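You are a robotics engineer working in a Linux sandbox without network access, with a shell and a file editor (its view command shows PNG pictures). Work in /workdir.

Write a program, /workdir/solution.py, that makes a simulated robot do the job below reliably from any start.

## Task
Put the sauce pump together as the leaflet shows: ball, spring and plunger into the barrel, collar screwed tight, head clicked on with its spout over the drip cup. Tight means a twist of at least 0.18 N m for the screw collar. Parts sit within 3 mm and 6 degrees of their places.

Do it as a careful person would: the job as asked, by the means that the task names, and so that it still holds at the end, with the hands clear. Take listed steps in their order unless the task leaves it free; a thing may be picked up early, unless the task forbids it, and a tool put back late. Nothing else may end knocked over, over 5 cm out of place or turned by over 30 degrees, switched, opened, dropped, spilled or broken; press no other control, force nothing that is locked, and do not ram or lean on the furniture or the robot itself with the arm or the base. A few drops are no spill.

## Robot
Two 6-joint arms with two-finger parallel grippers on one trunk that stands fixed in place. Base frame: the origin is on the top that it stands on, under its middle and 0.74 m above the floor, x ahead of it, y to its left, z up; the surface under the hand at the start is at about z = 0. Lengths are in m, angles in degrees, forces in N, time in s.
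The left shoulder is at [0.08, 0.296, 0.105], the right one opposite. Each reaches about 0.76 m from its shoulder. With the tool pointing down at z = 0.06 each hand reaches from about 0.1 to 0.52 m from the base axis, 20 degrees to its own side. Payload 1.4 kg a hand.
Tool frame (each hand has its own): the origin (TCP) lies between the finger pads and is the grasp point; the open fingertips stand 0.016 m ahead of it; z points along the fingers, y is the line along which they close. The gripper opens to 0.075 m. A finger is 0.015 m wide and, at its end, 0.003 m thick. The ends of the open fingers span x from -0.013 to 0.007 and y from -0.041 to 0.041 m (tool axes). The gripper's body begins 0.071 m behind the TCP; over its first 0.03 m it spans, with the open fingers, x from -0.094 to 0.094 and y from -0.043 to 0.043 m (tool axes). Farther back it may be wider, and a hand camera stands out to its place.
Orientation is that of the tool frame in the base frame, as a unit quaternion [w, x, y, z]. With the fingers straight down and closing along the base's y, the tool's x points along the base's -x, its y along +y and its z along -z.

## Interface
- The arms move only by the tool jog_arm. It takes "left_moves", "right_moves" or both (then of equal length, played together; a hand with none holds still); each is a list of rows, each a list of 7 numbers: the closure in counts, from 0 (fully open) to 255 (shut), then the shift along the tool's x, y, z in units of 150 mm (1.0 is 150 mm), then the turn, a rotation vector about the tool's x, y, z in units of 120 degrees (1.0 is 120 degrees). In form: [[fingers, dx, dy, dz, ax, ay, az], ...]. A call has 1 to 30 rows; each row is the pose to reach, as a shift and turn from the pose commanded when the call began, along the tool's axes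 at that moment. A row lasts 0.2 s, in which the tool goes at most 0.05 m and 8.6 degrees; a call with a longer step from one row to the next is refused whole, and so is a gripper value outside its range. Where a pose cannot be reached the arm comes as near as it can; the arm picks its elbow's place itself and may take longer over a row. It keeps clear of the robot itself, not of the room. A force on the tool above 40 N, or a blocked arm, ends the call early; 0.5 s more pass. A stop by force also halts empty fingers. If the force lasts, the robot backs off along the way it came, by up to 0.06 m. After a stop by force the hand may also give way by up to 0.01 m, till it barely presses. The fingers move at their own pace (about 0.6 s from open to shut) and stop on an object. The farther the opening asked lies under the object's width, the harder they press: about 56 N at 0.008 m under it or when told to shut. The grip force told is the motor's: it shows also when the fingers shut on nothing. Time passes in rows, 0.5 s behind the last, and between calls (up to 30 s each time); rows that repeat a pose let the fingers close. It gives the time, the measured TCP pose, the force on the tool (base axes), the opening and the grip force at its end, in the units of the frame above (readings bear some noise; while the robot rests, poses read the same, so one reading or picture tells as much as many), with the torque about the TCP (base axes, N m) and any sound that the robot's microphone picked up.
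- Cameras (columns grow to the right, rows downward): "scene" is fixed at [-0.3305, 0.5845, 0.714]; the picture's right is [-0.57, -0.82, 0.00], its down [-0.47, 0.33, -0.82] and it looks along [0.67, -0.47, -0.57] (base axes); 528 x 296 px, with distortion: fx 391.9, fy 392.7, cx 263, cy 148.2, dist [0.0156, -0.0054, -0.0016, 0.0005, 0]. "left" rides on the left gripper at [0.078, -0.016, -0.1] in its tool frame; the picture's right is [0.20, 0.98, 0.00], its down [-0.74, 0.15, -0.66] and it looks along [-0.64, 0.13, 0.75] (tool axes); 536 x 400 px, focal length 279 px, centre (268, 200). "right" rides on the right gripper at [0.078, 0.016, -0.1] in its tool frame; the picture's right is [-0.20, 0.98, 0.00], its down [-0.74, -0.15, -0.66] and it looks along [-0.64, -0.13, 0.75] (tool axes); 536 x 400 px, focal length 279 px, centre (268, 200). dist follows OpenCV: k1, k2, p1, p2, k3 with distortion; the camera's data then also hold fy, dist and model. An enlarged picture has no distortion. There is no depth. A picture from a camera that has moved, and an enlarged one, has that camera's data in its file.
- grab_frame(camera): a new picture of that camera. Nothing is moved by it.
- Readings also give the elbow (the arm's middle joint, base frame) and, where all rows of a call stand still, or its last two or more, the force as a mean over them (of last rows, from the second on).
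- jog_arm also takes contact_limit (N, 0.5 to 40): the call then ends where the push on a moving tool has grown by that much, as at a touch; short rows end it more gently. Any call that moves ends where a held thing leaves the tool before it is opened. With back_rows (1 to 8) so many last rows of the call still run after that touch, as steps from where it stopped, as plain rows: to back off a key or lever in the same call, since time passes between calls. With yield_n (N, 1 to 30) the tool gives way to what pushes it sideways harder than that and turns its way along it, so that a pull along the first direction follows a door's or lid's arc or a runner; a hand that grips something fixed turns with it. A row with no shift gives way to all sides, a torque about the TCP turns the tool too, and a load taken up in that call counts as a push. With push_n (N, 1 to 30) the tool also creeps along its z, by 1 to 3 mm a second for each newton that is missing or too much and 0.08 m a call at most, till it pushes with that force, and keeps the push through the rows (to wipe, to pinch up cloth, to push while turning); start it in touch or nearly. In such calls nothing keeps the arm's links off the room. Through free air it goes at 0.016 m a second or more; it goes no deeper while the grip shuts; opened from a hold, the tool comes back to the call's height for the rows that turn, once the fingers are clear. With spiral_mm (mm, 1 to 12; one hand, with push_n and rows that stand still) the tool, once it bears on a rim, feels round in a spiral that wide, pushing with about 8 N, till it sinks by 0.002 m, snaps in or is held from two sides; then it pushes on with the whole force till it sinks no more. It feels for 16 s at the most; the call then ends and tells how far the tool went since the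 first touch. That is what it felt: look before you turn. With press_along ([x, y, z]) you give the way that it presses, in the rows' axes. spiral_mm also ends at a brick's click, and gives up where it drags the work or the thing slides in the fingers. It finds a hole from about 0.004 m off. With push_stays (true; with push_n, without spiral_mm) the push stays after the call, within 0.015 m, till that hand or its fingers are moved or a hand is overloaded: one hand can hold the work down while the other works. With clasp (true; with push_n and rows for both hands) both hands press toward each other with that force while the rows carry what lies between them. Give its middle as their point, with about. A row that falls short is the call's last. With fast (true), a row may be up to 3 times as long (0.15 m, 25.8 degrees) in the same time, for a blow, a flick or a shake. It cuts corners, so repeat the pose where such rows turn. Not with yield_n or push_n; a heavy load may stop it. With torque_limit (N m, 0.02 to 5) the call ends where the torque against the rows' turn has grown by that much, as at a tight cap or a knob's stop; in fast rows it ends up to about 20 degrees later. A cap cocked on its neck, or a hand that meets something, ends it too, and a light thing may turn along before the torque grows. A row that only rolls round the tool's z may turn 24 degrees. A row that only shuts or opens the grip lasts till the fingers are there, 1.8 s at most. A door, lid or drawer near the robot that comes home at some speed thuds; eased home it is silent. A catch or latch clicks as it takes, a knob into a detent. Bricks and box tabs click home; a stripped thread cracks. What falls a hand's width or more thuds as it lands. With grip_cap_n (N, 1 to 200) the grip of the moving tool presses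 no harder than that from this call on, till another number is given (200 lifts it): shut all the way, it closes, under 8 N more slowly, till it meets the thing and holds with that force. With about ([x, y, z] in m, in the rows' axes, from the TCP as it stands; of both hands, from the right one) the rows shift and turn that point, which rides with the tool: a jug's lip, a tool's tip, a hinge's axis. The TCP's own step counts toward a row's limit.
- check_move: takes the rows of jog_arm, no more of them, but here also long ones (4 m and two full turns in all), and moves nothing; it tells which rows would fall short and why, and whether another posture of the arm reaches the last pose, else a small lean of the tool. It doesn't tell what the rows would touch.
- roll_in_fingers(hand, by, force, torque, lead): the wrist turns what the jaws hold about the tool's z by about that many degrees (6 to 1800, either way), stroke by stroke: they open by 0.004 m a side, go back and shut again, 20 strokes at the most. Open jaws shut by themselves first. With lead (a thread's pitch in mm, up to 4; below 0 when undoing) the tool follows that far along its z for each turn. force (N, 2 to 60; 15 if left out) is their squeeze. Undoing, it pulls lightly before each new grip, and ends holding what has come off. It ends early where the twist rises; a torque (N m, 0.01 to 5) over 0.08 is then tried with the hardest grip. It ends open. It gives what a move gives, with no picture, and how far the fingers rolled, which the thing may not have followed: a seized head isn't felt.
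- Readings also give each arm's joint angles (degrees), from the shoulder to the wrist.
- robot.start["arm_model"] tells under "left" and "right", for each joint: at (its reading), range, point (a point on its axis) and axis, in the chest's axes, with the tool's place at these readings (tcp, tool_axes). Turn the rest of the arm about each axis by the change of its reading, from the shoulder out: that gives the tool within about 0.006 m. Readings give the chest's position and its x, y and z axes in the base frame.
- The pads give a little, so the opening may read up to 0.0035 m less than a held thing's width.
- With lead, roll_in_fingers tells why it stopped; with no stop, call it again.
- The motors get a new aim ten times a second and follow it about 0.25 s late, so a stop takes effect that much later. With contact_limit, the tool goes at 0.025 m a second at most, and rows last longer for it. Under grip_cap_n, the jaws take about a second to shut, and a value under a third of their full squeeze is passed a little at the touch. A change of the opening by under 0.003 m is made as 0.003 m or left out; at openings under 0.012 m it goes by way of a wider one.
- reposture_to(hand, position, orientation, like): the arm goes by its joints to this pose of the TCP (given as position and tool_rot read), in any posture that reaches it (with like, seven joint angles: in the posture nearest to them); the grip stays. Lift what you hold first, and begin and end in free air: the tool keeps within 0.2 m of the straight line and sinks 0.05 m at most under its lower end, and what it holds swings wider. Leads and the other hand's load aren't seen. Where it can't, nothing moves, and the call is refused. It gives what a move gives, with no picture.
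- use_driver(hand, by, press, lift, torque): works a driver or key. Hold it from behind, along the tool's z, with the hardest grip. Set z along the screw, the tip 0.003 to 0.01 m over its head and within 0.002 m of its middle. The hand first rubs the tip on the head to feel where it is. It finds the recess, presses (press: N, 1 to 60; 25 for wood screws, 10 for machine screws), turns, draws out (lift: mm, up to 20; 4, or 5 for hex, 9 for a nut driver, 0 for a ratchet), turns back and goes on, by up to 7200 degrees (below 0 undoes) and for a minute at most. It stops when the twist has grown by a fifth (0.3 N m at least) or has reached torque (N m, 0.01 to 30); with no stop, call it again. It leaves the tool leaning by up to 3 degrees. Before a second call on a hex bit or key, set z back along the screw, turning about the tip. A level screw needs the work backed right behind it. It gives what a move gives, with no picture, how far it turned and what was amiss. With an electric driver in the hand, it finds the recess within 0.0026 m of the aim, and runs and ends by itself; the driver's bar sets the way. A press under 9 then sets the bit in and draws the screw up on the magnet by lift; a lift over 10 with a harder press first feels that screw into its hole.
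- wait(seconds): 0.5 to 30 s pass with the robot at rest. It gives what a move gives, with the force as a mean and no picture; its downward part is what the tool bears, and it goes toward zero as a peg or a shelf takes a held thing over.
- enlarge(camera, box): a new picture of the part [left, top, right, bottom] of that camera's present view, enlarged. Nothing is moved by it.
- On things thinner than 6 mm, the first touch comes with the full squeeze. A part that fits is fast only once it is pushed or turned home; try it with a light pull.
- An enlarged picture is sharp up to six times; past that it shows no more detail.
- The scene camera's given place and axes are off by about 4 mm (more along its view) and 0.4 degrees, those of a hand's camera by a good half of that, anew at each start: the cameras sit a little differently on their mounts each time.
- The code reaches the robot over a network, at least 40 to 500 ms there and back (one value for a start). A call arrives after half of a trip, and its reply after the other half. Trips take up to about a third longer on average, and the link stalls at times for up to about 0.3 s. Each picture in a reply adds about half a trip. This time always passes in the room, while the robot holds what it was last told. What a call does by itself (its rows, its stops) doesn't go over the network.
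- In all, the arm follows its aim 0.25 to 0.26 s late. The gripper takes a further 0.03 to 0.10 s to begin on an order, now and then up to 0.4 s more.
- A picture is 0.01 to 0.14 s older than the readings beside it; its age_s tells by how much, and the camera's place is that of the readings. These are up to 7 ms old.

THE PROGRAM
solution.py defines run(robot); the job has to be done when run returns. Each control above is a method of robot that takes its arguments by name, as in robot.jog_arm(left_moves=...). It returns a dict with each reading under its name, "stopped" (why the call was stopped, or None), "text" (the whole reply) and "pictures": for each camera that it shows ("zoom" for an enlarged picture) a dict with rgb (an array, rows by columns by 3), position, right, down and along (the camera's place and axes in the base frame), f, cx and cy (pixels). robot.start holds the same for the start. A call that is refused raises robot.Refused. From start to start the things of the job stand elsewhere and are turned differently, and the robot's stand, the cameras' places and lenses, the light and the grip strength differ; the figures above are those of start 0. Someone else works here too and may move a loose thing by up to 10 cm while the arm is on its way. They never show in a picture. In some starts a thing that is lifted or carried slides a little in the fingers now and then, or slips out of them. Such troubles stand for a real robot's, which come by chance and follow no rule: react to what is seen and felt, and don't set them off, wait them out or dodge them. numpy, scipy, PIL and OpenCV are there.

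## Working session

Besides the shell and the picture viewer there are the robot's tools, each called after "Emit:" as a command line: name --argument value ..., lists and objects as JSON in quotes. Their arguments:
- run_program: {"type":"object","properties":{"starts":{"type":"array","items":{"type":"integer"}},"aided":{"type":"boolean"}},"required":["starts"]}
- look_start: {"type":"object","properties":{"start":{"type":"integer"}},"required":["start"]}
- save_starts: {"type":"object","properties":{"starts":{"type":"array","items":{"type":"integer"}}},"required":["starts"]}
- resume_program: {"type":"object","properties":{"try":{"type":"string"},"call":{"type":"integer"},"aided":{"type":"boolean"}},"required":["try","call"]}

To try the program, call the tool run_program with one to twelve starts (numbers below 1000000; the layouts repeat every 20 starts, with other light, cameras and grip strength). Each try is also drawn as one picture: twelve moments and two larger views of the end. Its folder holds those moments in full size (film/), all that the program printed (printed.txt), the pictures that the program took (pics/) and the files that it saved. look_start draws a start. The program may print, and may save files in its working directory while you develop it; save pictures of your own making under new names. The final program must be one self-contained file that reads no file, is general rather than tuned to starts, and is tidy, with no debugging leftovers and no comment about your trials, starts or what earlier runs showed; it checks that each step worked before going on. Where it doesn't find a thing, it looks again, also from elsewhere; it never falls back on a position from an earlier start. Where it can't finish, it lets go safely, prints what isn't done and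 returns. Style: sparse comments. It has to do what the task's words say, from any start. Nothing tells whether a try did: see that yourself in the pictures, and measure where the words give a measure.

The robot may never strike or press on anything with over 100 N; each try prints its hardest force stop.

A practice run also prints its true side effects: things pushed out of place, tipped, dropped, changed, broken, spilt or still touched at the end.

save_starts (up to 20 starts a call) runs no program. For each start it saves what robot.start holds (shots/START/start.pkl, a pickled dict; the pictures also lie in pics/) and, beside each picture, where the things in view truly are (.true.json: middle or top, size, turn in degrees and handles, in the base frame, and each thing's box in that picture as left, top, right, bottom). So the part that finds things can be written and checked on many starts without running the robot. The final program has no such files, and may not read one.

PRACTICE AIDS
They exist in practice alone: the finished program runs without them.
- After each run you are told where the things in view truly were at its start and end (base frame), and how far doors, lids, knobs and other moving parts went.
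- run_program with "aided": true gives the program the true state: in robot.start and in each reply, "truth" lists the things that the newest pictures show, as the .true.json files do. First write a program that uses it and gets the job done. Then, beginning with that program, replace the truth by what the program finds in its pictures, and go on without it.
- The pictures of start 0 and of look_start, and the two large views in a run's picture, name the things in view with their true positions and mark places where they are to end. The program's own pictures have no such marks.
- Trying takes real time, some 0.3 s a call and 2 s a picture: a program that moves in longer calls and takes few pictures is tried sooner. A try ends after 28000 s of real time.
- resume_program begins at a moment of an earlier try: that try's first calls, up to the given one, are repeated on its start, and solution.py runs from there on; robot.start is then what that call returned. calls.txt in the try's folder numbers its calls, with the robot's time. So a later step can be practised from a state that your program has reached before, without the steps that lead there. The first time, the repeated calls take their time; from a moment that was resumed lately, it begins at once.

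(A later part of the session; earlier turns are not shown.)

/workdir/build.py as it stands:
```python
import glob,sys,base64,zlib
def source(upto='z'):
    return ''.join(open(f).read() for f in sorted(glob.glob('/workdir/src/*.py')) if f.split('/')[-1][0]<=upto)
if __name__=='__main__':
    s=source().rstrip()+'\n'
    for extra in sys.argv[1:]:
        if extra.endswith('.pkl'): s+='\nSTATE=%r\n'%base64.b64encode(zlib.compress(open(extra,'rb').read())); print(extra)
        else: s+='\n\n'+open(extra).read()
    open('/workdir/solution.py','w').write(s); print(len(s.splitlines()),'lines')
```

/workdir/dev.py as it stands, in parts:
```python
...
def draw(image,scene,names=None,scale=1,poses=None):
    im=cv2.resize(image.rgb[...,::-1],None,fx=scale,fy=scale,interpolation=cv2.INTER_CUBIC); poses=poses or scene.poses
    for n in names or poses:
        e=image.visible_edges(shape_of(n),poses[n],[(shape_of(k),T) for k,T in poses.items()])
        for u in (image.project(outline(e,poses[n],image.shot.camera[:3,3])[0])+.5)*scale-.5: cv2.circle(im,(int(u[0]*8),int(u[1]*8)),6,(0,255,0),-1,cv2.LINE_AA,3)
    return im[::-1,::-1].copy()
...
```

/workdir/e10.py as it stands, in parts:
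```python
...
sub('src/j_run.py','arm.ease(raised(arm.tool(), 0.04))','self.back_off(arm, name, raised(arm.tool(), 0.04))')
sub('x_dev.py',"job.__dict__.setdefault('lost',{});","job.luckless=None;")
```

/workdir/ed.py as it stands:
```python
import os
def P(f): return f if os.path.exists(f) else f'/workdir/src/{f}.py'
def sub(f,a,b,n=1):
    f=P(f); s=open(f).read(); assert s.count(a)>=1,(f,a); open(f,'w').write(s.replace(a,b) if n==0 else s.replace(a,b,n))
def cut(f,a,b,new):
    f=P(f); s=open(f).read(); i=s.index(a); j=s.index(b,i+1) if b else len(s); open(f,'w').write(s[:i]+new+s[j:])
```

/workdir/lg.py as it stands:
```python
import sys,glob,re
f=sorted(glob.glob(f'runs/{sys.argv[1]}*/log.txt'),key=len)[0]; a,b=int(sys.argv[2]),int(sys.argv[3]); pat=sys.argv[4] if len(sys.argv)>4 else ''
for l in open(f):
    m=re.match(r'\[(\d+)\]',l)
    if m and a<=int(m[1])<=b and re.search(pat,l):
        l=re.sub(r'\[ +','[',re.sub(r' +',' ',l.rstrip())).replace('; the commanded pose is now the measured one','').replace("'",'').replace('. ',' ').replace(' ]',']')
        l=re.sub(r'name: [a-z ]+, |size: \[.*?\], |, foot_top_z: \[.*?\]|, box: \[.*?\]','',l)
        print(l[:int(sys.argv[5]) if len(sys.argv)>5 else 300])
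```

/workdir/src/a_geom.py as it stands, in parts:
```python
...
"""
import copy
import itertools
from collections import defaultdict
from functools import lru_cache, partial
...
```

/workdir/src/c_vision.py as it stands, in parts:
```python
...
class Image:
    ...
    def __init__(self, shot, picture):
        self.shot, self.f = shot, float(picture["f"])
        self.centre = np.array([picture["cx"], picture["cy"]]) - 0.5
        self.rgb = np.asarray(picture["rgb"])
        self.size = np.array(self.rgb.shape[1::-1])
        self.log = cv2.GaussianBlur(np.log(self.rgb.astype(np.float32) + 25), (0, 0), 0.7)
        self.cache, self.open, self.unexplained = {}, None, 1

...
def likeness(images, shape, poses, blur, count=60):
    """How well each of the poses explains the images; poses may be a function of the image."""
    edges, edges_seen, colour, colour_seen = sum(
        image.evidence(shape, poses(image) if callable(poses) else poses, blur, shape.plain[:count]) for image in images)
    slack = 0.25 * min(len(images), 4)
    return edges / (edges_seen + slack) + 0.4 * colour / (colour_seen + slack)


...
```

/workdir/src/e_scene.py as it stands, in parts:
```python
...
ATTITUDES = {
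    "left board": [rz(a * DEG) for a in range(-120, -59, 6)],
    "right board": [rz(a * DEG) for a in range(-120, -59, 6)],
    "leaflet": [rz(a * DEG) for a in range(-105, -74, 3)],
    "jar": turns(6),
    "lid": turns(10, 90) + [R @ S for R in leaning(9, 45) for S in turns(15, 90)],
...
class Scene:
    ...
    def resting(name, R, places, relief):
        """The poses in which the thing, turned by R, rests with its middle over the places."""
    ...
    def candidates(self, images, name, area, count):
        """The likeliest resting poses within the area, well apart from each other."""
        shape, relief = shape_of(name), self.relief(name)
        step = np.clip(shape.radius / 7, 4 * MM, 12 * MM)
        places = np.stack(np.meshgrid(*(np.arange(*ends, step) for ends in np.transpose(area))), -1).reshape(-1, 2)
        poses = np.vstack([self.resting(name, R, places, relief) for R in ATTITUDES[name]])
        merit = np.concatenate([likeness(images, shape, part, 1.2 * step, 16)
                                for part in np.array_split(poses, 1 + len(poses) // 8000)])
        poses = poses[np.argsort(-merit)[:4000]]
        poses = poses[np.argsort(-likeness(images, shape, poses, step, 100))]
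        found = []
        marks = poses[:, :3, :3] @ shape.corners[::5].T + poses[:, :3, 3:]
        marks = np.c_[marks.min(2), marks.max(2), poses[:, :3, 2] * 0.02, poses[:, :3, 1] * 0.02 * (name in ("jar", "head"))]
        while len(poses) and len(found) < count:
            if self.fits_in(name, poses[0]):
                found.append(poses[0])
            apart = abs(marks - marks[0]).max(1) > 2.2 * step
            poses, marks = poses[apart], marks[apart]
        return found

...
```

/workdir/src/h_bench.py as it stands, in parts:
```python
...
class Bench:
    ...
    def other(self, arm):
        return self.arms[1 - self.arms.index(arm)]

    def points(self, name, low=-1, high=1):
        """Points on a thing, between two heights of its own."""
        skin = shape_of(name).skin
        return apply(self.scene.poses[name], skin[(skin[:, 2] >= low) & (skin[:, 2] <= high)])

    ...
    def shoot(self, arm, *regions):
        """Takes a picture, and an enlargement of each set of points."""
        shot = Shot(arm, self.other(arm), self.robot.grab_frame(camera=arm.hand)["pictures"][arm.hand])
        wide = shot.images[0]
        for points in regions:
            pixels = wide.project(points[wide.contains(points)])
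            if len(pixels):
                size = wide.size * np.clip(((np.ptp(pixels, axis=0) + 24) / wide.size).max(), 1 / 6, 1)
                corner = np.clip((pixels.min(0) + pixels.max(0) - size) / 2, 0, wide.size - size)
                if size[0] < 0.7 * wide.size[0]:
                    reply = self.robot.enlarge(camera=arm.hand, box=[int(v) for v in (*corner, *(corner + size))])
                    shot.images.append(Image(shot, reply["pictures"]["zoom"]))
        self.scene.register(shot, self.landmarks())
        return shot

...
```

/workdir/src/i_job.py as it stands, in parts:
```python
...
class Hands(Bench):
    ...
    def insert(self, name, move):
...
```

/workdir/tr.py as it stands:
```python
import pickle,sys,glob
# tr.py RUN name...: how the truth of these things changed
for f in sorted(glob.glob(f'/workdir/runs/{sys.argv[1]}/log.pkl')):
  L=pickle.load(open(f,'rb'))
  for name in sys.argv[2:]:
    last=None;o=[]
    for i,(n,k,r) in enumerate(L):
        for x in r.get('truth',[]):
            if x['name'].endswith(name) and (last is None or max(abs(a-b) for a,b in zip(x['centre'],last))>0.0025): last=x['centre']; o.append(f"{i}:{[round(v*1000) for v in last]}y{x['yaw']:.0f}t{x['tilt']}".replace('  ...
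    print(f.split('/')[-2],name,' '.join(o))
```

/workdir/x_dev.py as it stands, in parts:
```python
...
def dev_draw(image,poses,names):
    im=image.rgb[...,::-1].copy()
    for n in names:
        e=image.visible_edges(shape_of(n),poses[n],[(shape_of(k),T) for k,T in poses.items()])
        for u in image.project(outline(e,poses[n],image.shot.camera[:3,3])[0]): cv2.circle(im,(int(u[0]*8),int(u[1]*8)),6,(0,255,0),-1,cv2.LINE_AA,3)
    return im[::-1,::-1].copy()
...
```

Emit:
run_program --starts '[26,36,37,38,41,42,45,47,49,50,54,59]' --aided true

```text
start 26: the program ran to its end; ended at 1342 s after 701 calls; force stops 0; side effects: none; picture: runs/028_start26/film.png
truly, at the start (base frame, m): sauce pump jar middle [0.304, 0.016, 0.054], turned -91.0 degrees; square pump lid middle [0.252, 0.227, 0.026], turned -98.0 degrees; pump barrel middle [0.392, 0.337, 0.017], turned -4.0 degrees; valve ball middle [0.399, -0.207, 0.027], turned -90.0 degrees; pump spring middle [0.44, -0.091, 0.03], turned 168.0 degrees; pump plunger middle [0.355, 0.229, 0.078], turned -92.0 degrees; portion ring middle [0.388, -0.267, 0.015], turned -166.0 degrees; drip cup middle [0.247, -0.167, 0.024], turned -90.0 degrees; screw collar middle [0.324, -0.165, 0.027], turned -90.0 degrees; spout head middle [0.294, -0.252, 0.022], turned -90.0 degrees; sauce pump leaflet middle [0.546, 0.295, 0.133], turned -87.0 degrees; right pump board middle [0.319, -0.207, 0.016], turned -90.0 degrees; left pump board middle [0.293, 0.189, 0.02], turned -92.0 degrees; napkin middle [0.399, -0.579, 0.021], its own corners [[0.52, -0.565, 0.001], [0.462, -0.646, 0.001], [0.266, -0.597, 0.001], [0.421, -0.485, 0.015]], 26% lying open
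truly, at the end (base frame, m): sauce pump jar middle [0.304, 0.016, 0.054], turned -91.0 degrees; square pump lid middle [0.342, 0.016, 0.117], turned -91.0 degrees; pump barrel middle [0.342, 0.016, 0.088], turned -122.0 degrees; valve ball middle [0.342, 0.016, 0.042], turned -10.0 degrees; pump spring middle [0.342, 0.017, 0.07], turned -171.0 degrees; drip cup middle [0.241, 0.017, 0.021], turned -80.0 degrees; screw collar middle [0.342, 0.016, 0.137], turned -86.0 degrees; spout head middle [0.297, 0.016, 0.212], turned -90.0 degrees; right pump board middle [0.319, -0.207, 0.016], turned -90.0 degrees; left pump board middle [0.293, 0.189, 0.02], turned -92.0 degrees; sauce pump leaflet middle [0.546, 0.295, 0.133], turned -87.0 degrees; napkin middle [0.399, -0.579, 0.021], its own corners [[0.52, -0.565, 0.001], [0.462, -0.646, 0.001], [0.266, -0.597, 0.001], [0.421, -0.485, 0.015]], 26% lying open
built 9 cpu 428 MB 410

start 36: the program ran to its end; ended at 1134 s after 711 calls; force stops 0; side effects: none; picture: runs/028_start36/film.png
truly, at the start (base frame, m): sauce pump jar middle [0.276, 0.095, 0.054], turned -91.0 degrees; square pump lid middle [0.21, 0.269, 0.026], turned -133.0 degrees; pump barrel middle [0.371, 0.186, 0.062], turned 111.0 degrees; pump spring middle [0.294, -0.188, 0.03], turned 77.0 degrees; pump plunger middle [0.317, 0.34, 0.078], turned -89.0 degrees; portion ring middle [0.37, -0.146, 0.015], turned -116.0 degrees; drip cup middle [0.193, -0.05, 0.024], turned -90.0 degrees; screw collar middle [0.273, -0.033, 0.027], turned -175.0 degrees; spout head middle [0.24, -0.135, 0.022], turned -90.0 degrees; left pump board middle [0.258, 0.296, 0.02], turned -89.0 degrees; sauce pump leaflet middle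 [0.531, 0.396, 0.133], turned -84.0 degrees; napkin middle [0.349, -0.479, 0.021], its own corners [[0.47, -0.465, 0.001], [0.412, -0.546, 0.001], [0.216, -0.497, 0.001], [0.371, -0.385, 0.015]], 26% lying open; right pump board middle [0.265, -0.09, 0.016], turned -90.0 degrees
truly, at the end (base frame, m): sauce pump jar middle [0.276, 0.095, 0.054], turned -91.0 degrees; square pump lid middle [0.314, 0.094, 0.117], turned 178.0 degrees; pump barrel middle [0.314, 0.095, 0.088], turned 141.0 degrees; valve ball middle [0.314, 0.095, 0.042], turned -78.0 degrees; pump spring middle [0.314, 0.096, 0.07], turned 111.0 degrees; pump plunger middle [0.314, 0.095, 0.157], turned -152.0 degrees; portion ring middle [0.314, 0.095, 0.161], turned -110.0 degrees; drip cup middle [0.212, 0.096, 0.021], turned -103.0 degrees; screw collar middle [0.314, 0.094, 0.137], turned -174.0 degrees; spout head middle [0.27, 0.095, 0.212], turned -91.0 degrees; left pump board middle [0.258, 0.297, 0.02], turned -88.0 degrees; napkin middle [0.349, -0.479, 0.021], its own corners [[0.47, -0.465, 0.001], [0.412, -0.546, 0.001], [0.216, -0.497, 0.001], [0.371, -0.385, 0.015]], 26% lying open; right pump board middle [0.265, -0.09, 0.016], turned -90.0 degrees; sauce pump leaflet middle [0.531, 0.396, 0.133], turned -84.0 degrees
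built 9 cpu 459 MB 413

start 37: the simulator could not run this start; take another

start 38: the simulator could not run this start; take another

start 41: the program ran to its end; ended at 1136 s after 708 calls; force stops 0; side effects: none; picture: runs/028_start41/film.png
truly, at the start (base frame, m): sauce pump jar middle [0.28, -0.059, 0.054], turned -97.0 degrees; square pump lid middle [0.195, 0.163, 0.026], turned -9.0 degrees; pump barrel middle [0.41, 0.295, 0.017], turned -171.0 degrees; valve ball middle [0.395, -0.25, 0.027], turned -95.0 degrees; pump spring middle [0.462, -0.239, 0.011], turned 80.0 degrees; pump plunger middle [0.36, 0.182, 0.078], turned -89.0 degrees; portion ring middle [0.422, -0.337, 0.012], turned 6.0 degrees; drip cup middle [0.197, -0.185, 0.022], turned -175.0 degrees; screw collar middle [0.312, -0.22, 0.027], turned 90.0 degrees; spout head middle [0.287, -0.286, 0.022], turned -95.0 degrees; right pump board middle [0.315, -0.243, 0.016], turned -95.0 degrees; left pump board middle [0.3, 0.139, 0.02], turned -89.0 degrees; sauce pump leaflet middle [0.585, 0.181, 0.133], turned -93.0 degrees; napkin middle [0.399, -0.629, 0.021], its own corners [[0.52, -0.615, 0.001], [0.462, -0.696, 0.001], [0.266, -0.647, 0.001], [0.421, -0.535, 0.015]], 26% lying open
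truly, at the end (base frame, m): sauce pump jar middle [0.28, -0.059, 0.054], turned -97.0 degrees; square pump lid middle [0.318, -0.064, 0.117], turned -7.0 degrees; pump barrel middle [0.318, -0.063, 0.088], turned 127.0 degrees; valve ball middle [0.318, -0.063, 0.042], turned -88.0 degrees; pump spring middle [0.318, -0.063, 0.07], turned -164.0 degrees; pump plunger middle [0.318, -0.063, 0.157], turned -113.0 degrees; portion ring middle [0.318, -0.064, 0.161], turned 74.0 degrees; drip cup middle [0.218, -0.052, 0.021], turned -109.0 degrees; screw collar middle [0.318, -0.064, 0.137], turned 103.0 degrees; spout head middle [0.274, -0.058, 0.212], turned -97.0 degrees; right pump board middle [0.315, -0.243, 0.016], turned -95.0 degrees; left pump board middle [0.3, 0.139, 0.02], turned -89.0 degrees; sauce pump leaflet middle [0.585, 0.181, 0.133], turned -93.0 degrees; napkin middle [0.399, -0.629, 0.021], its own corners [[0.52, -0.615, 0.001], [0.462, -0.696, 0.001], [0.266, -0.647, 0.001], [0.421, -0.535, 0.015]], 26% lying open
built 9 cpu 439 MB 415

start 42: the simulator could not run this start; take another

start 45: the simulator could not run this start; take another

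start 47: the program ran to its end; ended at 1373 s after 778 calls; force stops 0; side effects: none; picture: runs/028_start47/film.png
truly, at the start (base frame, m): sauce pump jar middle [0.214, -0.012, 0.054], turned 87.0 degrees; square pump lid middle [0.188, 0.138, 0.025], turned -12.0 degrees; pump barrel middle [0.331, 0.145, 0.071], turned -92.0 degrees; valve ball middle [0.345, -0.19, 0.027], turned -90.0 degrees; pump spring middle [0.391, -0.287, 0.03], turned 175.0 degrees; pump plunger middle [0.335, 0.229, 0.078], turned -92.0 degrees; portion ring middle [0.319, -0.285, 0.011], turned 126.0 degrees; drip cup middle [0.177, -0.154, 0.024], turned 116.0 degrees; spout head middle [0.24, -0.235, 0.022], turned -90.0 degrees; sauce pump leaflet middle [0.529, 0.255, 0.133], turned -90.0 degrees; left pump board middle [0.273, 0.19, 0.02], turned -92.0 degrees; right pump board middle [0.265, -0.19, 0.016], turned -90.0 degrees; napkin middle [0.349, -0.579, 0.021], its own corners [[0.47, -0.565, 0.001], [0.412, -0.646, 0.001], [0.216, -0.597, 0.001], [0.371, -0.485, 0.015]], 26% lying open
truly, at the end (base frame, m): sauce pump jar middle [0.214, -0.011, 0.054], turned 87.0 degrees; square pump lid middle [0.176, -0.009, 0.117], turned -4.0 degrees; pump barrel middle [0.177, -0.009, 0.088], turned -125.0 degrees; valve ball middle [0.177, -0.009, 0.042], turned 75.0 degrees; pump spring middle [0.176, -0.009, 0.07], turned -110.0 degrees; portion ring middle [0.176, -0.009, 0.161], turned -119.0 degrees; drip cup middle [0.278, -0.015, 0.021], turned -5.0 degrees; screw collar middle [0.176, -0.009, 0.137], turned -56.0 degrees; spout head middle [0.221, -0.011, 0.212], turned 87.0 degrees; left pump board middle [0.273, 0.19, 0.02], turned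 -92.0 degrees; right pump board middle [0.265, -0.19, 0.016], turned -90.0 degrees; sauce pump leaflet middle [0.529, 0.255, 0.133], turned -90.0 degrees; napkin middle [0.349, -0.579, 0.021], its own corners [[0.47, -0.565, 0.001], [0.412, -0.646, 0.001], [0.216, -0.597, 0.001], [0.371, -0.485, 0.015]], 26% lying open
Setback: the right arm cannot reach
built 9 cpu 480 MB 404

start 49: the program ran to its end; ended at 1400 s after 792 calls; force stops 0; side effects: none; picture: runs/028_start49/film.png
truly, at the start (base frame, m): sauce pump jar middle [0.269, 0.049, 0.054], turned -91.0 degrees; square pump lid middle [0.189, 0.212, 0.026], turned -162.0 degrees; pump barrel middle [0.365, 0.21, 0.069], turned -161.0 degrees; pump spring middle [0.346, -0.189, 0.039], turned -13.0 degrees; pump plunger middle [0.324, 0.273, 0.078], turned -92.0 degrees; portion ring middle [0.386, -0.126, 0.012], turned 159.0 degrees; drip cup middle [0.175, -0.09, 0.024], turned 76.0 degrees; screw collar middle [0.27, -0.098, 0.027], turned -90.0 degrees; spout head middle [0.266, -0.21, 0.016], turned 148.0 degrees; sauce pump leaflet middle [0.545, 0.353, 0.133], turned -90.0 degrees; left pump board middle [0.263, 0.233, 0.02], turned -92.0 degrees; right pump board middle [0.265, -0.14, 0.016], turned -90.0 degrees; napkin middle [0.349, -0.529, 0.021], its own corners [[0.47, -0.515, 0.001], [0.412, -0.596, 0.001], [0.216, -0.547, 0.001], [0.371, -0.435, 0.015]], 26% lying open
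truly, at the end (base frame, m): sauce pump jar middle [0.269, 0.049, 0.054], turned -91.0 degrees; square pump lid middle [0.307, 0.048, 0.117], turned 178.0 degrees; pump barrel middle [0.307, 0.049, 0.088], turned -122.0 degrees; valve ball middle [0.307, 0.049, 0.042], turned -99.0 degrees; pump spring middle [0.307, 0.048, 0.07], turned 23.0 degrees; pump plunger middle [0.307, 0.048, 0.157], turned -137.0 degrees; portion ring middle [0.307, 0.049, 0.161], turned 147.0 degrees; drip cup middle [0.206, 0.05, 0.021], turned 98.0 degrees; screw collar middle [0.307, 0.048, 0.137], turned -86.0 degrees; spout head middle [0.261, 0.049, 0.211], turned -90.0 degrees; left pump board middle [0.263, 0.233, 0.02], turned -92.0 degrees; right pump board middle [0.265, -0.14, 0.016], turned -90.0 degrees; napkin middle [0.349, -0.529, 0.021], its own corners [[0.47, -0.515, 0.001], [0.412, -0.596, 0.001], [0.216, -0.547, 0.001], [0.371, -0.435, 0.015]], 26% lying open; sauce pump leaflet middle [0.546, 0.353, 0.133], turned -90.0 degrees
Setback: the barrel is not where it was
Setback: the ring is not where it was
Setback: the left arm cannot reach
Setback: the right arm cannot reach
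built 9 cpu 505 MB 422

start 50: the program ran to its end; ended at 1437 s after 798 calls; force stops 1, the hardest at 40 N; side effects: none; picture: runs/028_start50/film.png
truly, at the start (base frame, m): sauce pump jar middle [0.289, 0.132, 0.054], turned -90.0 degrees; square pump lid middle [0.189, 0.379, 0.026], turned -170.0 degrees; pump barrel middle [0.36, 0.226, 0.061], turned -86.0 degrees; pump spring middle [0.366, 0.011, 0.039], turned -93.0 degrees; pump plunger middle [0.325, 0.382, 0.078], turned -90.0 degrees; portion ring middle [0.142, -0.086, 0.012], turned 112.0 degrees; drip cup middle [0.14, -0.014, 0.022], turned 32.0 degrees; screw collar middle [0.285, 0.004, 0.027], turned -175.0 degrees; spout head middle [0.239, -0.086, 0.022], turned -89.0 degrees; left pump board middle [0.265, 0.34, 0.02], turned -90.0 degrees; napkin middle [0.349, -0.429, 0.021], its own corners [[0.47, -0.415, 0.001], [0.412, -0.496, 0.001], [0.216, -0.447, 0.001], [0.371, -0.335, 0.015]], 26% lying open; sauce pump leaflet middle [0.53, 0.41, 0.133], turned -94.0 degrees; right pump board middle [0.263, -0.041, 0.016], turned -89.0 degrees
truly, at the end (base frame, m): sauce pump jar middle [0.299, 0.119, 0.054], turned -81.0 degrees; square pump lid middle [0.335, 0.125, 0.117], turned 99.0 degrees; drip cup middle [0.254, -0.329, 0.015], turned 26.0 degrees; screw collar middle [0.335, 0.125, 0.137], turned -175.0 degrees; left pump board middle [0.265, 0.34, 0.02], turned -90.0 degrees; napkin middle [0.349, -0.429, 0.021], its own corners [[0.47, -0.415, 0.001], [0.412, -0.496, 0.001], [0.216, -0.447, 0.001], [0.371, -0.335, 0.015]], 26% lying open; sauce pump leaflet middle [0.53, 0.41, 0.133], turned -94.0 degrees; right pump board middle [0.264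, -0.042, 0.016], turned -89.0 degrees
Setback: the left arm was stopped: stopped in row 15 (left hand): the force on the tool passed its limit at 40 N (the readings are from after the stop); the commanded pose is now the measured one
Setback: the pump is not where it was
Setback: the cup needs another grasp
Setback: the cup needs another grasp
Setback: the cup needs another grasp
Setback: the cup needs another grasp
Setback: the cup needs another grasp
GIVING UP the cup could not be put in its place
built 8 cpu 554 MB 420

start 54: the simulator could not run this start; take another

start 59: the simulator could not run this start; take another
```

```bash
cd /workdir && python3 - <<'E'
from ed import *
sub('e_scene','''        poses = np.vstack([self.resting(name, R, places, relief) for R in ATTITUDES[name]])
        merit = np.concatenate([likeness(images, shape, part, 1.2 * step, 16)
                                for part in np.array_split(poses, 1 + len(poses) // 8000)])
        poses = poses[np.argsort(-merit)[:4000]]
        poses = poses[np.argsort(-likeness(images, shape, poses, step, 100))]
''','''        poses, merits = np.zeros((0, 4, 4)), []
        for R, part in itertools.product(ATTITUDES[name], np.array_split(places, 1 + len(places) // 8000)):
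            more = self.resting(name, R, part, relief)
            merits = np.r_[merits, likeness(images, shape, more, 1.2 * step, 16)]
            best = np.argsort(-merits)[:4000]
            poses, merits = np.vstack([poses, more])[best], merits[best]
        poses = poses[np.argsort(-likeness(images, shape, poses, step, 100))]
''')
sub('c_vision','''        self.rgb = np.asarray(picture["rgb"])
        self.size = np.array(self.rgb.shape[1::-1])
        self.log = cv2.GaussianBlur(np.log(self.rgb.astype(np.float32) + 25), (0, 0), 0.7)
''','''        self.log = cv2.GaussianBlur(np.log(np.asarray(picture["rgb"], np.float32) + 25), (0, 0), 0.7)
        self.size = np.array(self.log.shape[1::-1])
''')
sub('a_geom','import copy\n','import copy\nimport gc\n')
sub('h_bench','''        """Takes a picture, and an enlargement of each set of points."""
''','''        """Takes a picture, and an enlargement of each set of points."""
        gc.collect()  # Old shots are large, and they and their images refer to each other.
''')
sub('x_dev.py','im=image.rgb[...,::-1].copy()','im=np.clip(np.exp(image.log)-25,0,255).astype(np.uint8)[...,::-1].copy()')
sub('dev.py','im=cv2.resize(image.rgb[...,::-1],None','im=cv2.resize(np.clip(np.exp(image.log)-25,0,255).astype(np.uint8)[...,::-1],None')
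E
grep -n "\.rgb" src/*.py; python3 u46.py | grep -v paper; python3 - <<'E'
import sys; sys.path.insert(0,'/workdir')
from dev import *
import gc
t=time.process_time(); gc.collect(); gc.collect(); print('gc',(time.process_time()-t)/2)
E
```

```text
bare ['11088', '11088', '3360']
imports ['80040', '80040', '37360']
shots ['142684', '142684', '94188']
calibrated ['214988', '214988', '163504']
lid ['232192', '226996', '175320']
plunger ['242104', '232048', '180372']
collar ['242424', '238780', '187104']
head ['243704', '235428', '183752']
ring ['244600', '242996', '191320']
cup ['256376', '245888', '194212']
barrel ['256376', '254752', '203076']
spring ['269720', '256556', '204880']
ball ['269720', '266508', '214832']
del ['269720', '266508', '214832']
gc ['269720', '253208', '201532']
gc 0.011706608499999993
```

```bash
cd /workdir && python3 lg.py 028_start50 644 682 '' 170 | grep -v register; python3 tr.py 028_start50 cup jar | cut -c1-1500
```

```text
[644] r 15 at [244 -324.6 203.2] F [0.7 1.8 1] M [0.2 -0.3 0] w 75.0 g 0
[645] l 21 at [125.2 -1.1 65.7] F [0.9 -2.2 1.3] M [0.8 0.2 0.3] w 50.2 g 0
[646] l 2 at [125 -1.5 65.7] F [0.4 -1.6 0.8] M [0.5 0 -0.3] w 74.1 g 0
[648] adjust [l] cup s0.73/325 d[0 0.4 0.1] err[-0.8 0.5 -0.3] tilt 23.8/24
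[649] l 1 at [126.8 -2.7 58.4] F [-2 2.2 -1.7] M [0.4 0.1 0.6] w 74.1 g 0
[650] l 2 at [131.6 -5.1 48.8] F [-1.4 -0.2 3.3] M [0.6 0.3 0.7] w 74.1 g 0
[651] l 1 at [132.9 -3.3 40.7] F [-0.6 0.9 0.7] M [0.7 -0.1 0.4] w 74.1 g 0
[651] miss [0.3 -1.7 1.5] [-0.2 -0.2 -0.2]
[652] l 1 at [134.8 -6.6 36.6] F [-0.4 0.2 1.6] M [0.3 0.1 0.3] w 74.1 g 0
[652] miss [0.2 1 0.9] [-0 -0.1 -0.2]
[653] l 1 at [137.4 -6.4 34.7] F [-1.5 0.1 1] M [0.8 -0.1 0.6] w 74.1 g 0
[653] miss [-0.9 0.3 -0.7] [0 -0.2 -0.2]
[654] l 1 at [137.5 -6.5 30.6] F [-1.2 2.5 4] M [1.2 1.8 -0.2] w 74.1 g 0
[654] miss [0 0.1 0.5] [0 -0.2 -0.2]
[655] l 2 at [137.7 -6.2 29.5] F [0.3 0.6 1.1] M [0.7 0 0.4] w 50.4 g 16 {grip_cap_n: 12}
[655] < grasp cup (left, cost 3.3 tilt 52)
[656] l 12 at [136.5 -5.2 73.3] F [0.5 0.8 -2.2] M [-0.6 0.3 -0.3] w 50.4 g 17
[659] l 81 at [192.6 125.4 46.2] F [-0.4 -1.1 0.3] M [0.6 -0.2 0.2] w 50.4 g 16
[660] r 14 at [218 30.5 113.9] F [1.3 1.1 1.1] M [-1.2 -0.2 -0.1] w 75.0 g 0
[664] adjust [l, r] jar s0.77/720 d[-1 0.5 -0] err[2.1 -1.3 0.5] tilt 0.2/0 | lid s0.56/61 d[-0.8 0.7 -0.1] err[-1 2.1 -0.1] tilt 0.2/0 | barrel s0.14/32 d[0.1 -0 0.1] er
[664] > line_up cup
[665] l 7 at [193.3 123 46.4] F [-0.1 0.3 0.5] M [0.3 -0.1 0] w 50.4 g 15
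[666] l 7 at [193.3 123 46.3] F [-0.5 0.1 0.3] M [0.2 -0.5 0.1] w 50.4 g 16
[667] l 1 at [193.3 123 46.3] F [0 0.2 0] M [0.2 -0.1 -0.1] w 50.4 g 16
[667] miss [26.7 8.6 -3.6] [-3.6 1.6 -18.9]
[668] l 1 at [193.3 123 46.3] F [-0.1 -0.2 -0.6] M [0.3 0 0.2] w 50.4 g 16
[668] miss [26.7 8.6 -5.1] [-3.6 1.6 -18.9]
[669] l 1 at [193.3 123 46.3] F [-0.3 -0.6 0] M [0.3 0 -0.1] w 50.4 g 16
[669] miss [26.7 8.6 -6.6] [-3.6 1.6 -18.9]
[673] adjust [l, r] jar s0.79/715 d[0 -0 -0.] err[1.3 -1 0.5] tilt 0.2/0 | lid s0.59/60 d[-0.3 0.4 -0.1] err[-1.6 3.2 -0.4] tilt 0.0/0 | barrel s0.23/31 d[0.1 -0.7 -0] er
[674] l 1 at [192.6 123.2 46.2] F [-1.3 0.5 -0.5] M [0.1 -0.7 0.1] w 50.4 g 15
[674] miss [26.6 8.7 -7.9] [-3.5 1.7 -18.9]
[675] l 1 at [192.6 123.2 46.2] F [0 -0.2 -0.3] M [0 0.2 0.4] w 50.4 g 16
[675] miss [26.6 8.7 -9] [-3.5 1.7 -18.9]
[676] l 1 at [192.6 123.2 46.2] F [-1.1 0.7 -0.2] M [0.4 -0.2 0.1] w 50.4 g 15
[676] miss [26.6 8.7 -9.9] [-3.5 1.7 -18.9]
[677] l 1 at [192.6 123.3 46.2] F [-0.3 -0.7 0.2] M [0.3 -0.2 -0.2] w 50.4 g 16
[677] miss [26.6 8.6 -10.6] [-3.5 1.7 -18.9]
[678] l 7 at [242.4 64.2 143.2] F [-1.3 1 1.8] M [2.9 -0.6 -0.3] w 49.3 g 9 stopped in row 15 (left hand): the force on the tool passed its limit at 40 N (the readings ar
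[678] !! line_up cup the left arm was stopped: stopped in row 15 (left hand): the force on the tool passed its limit at 40 N (the readings are from after the stop)
[678] !! carry cup the left arm was stopped: stopped in row 15 (left hand): the force on the tool passed its limit at 40 N (the readings are from after the stop)
[679] l 2 at [243.6 63.9 144.1] F [-1.9 0.9 1.7] M [2.1 -0.2 -0.5] w 49.3 g 10
[679] > set_down
028_start50 cup 0:[140,-14,22]y32t24 656:[139,-14,65]y32t24 657:[193,118,42]y114t4 658:[199,122,40]y112t4 678:[243,56,135]y157t71 680:[208,61,130]y167t75 681:[162,92,131]y155t77 682:[147,72,130]y158t71 683:[134,74,179]y163t68 684:[178,67,236]y136t56 685:[324,83,279]y81t37 686:[429,-7,41]y26t16 687:[427,-13,30]y24t16 688:[424,-14,20]y24t15 694:[424,-15,15]y24t0 696:[427,-17,15]y23t0 723:[425,-20,51]y23t1 724:[211,106,40]y29t4 725:[219,118,35]y5t2 726:[230,128,40]y20t1 733:[228,59,79]y36t6 734:[326,-97,120]y16t13 735:[278,-304,177]y-12t23 736:[249,-328,188]y-17t25 743:[249,-328,191]y-17t25 753:[249,-333,46]y26t1 754:[250,-331,26]y26t0 755:[249,-331,22]y26t0 756:[250,-330,18]y26t0 757:[251,-331,15]y26t0 759:[254,-330,15]y26t0
028_start50 jar 0:[289,132,54]y-90t0 678:[299,119,54]y-81t0
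```

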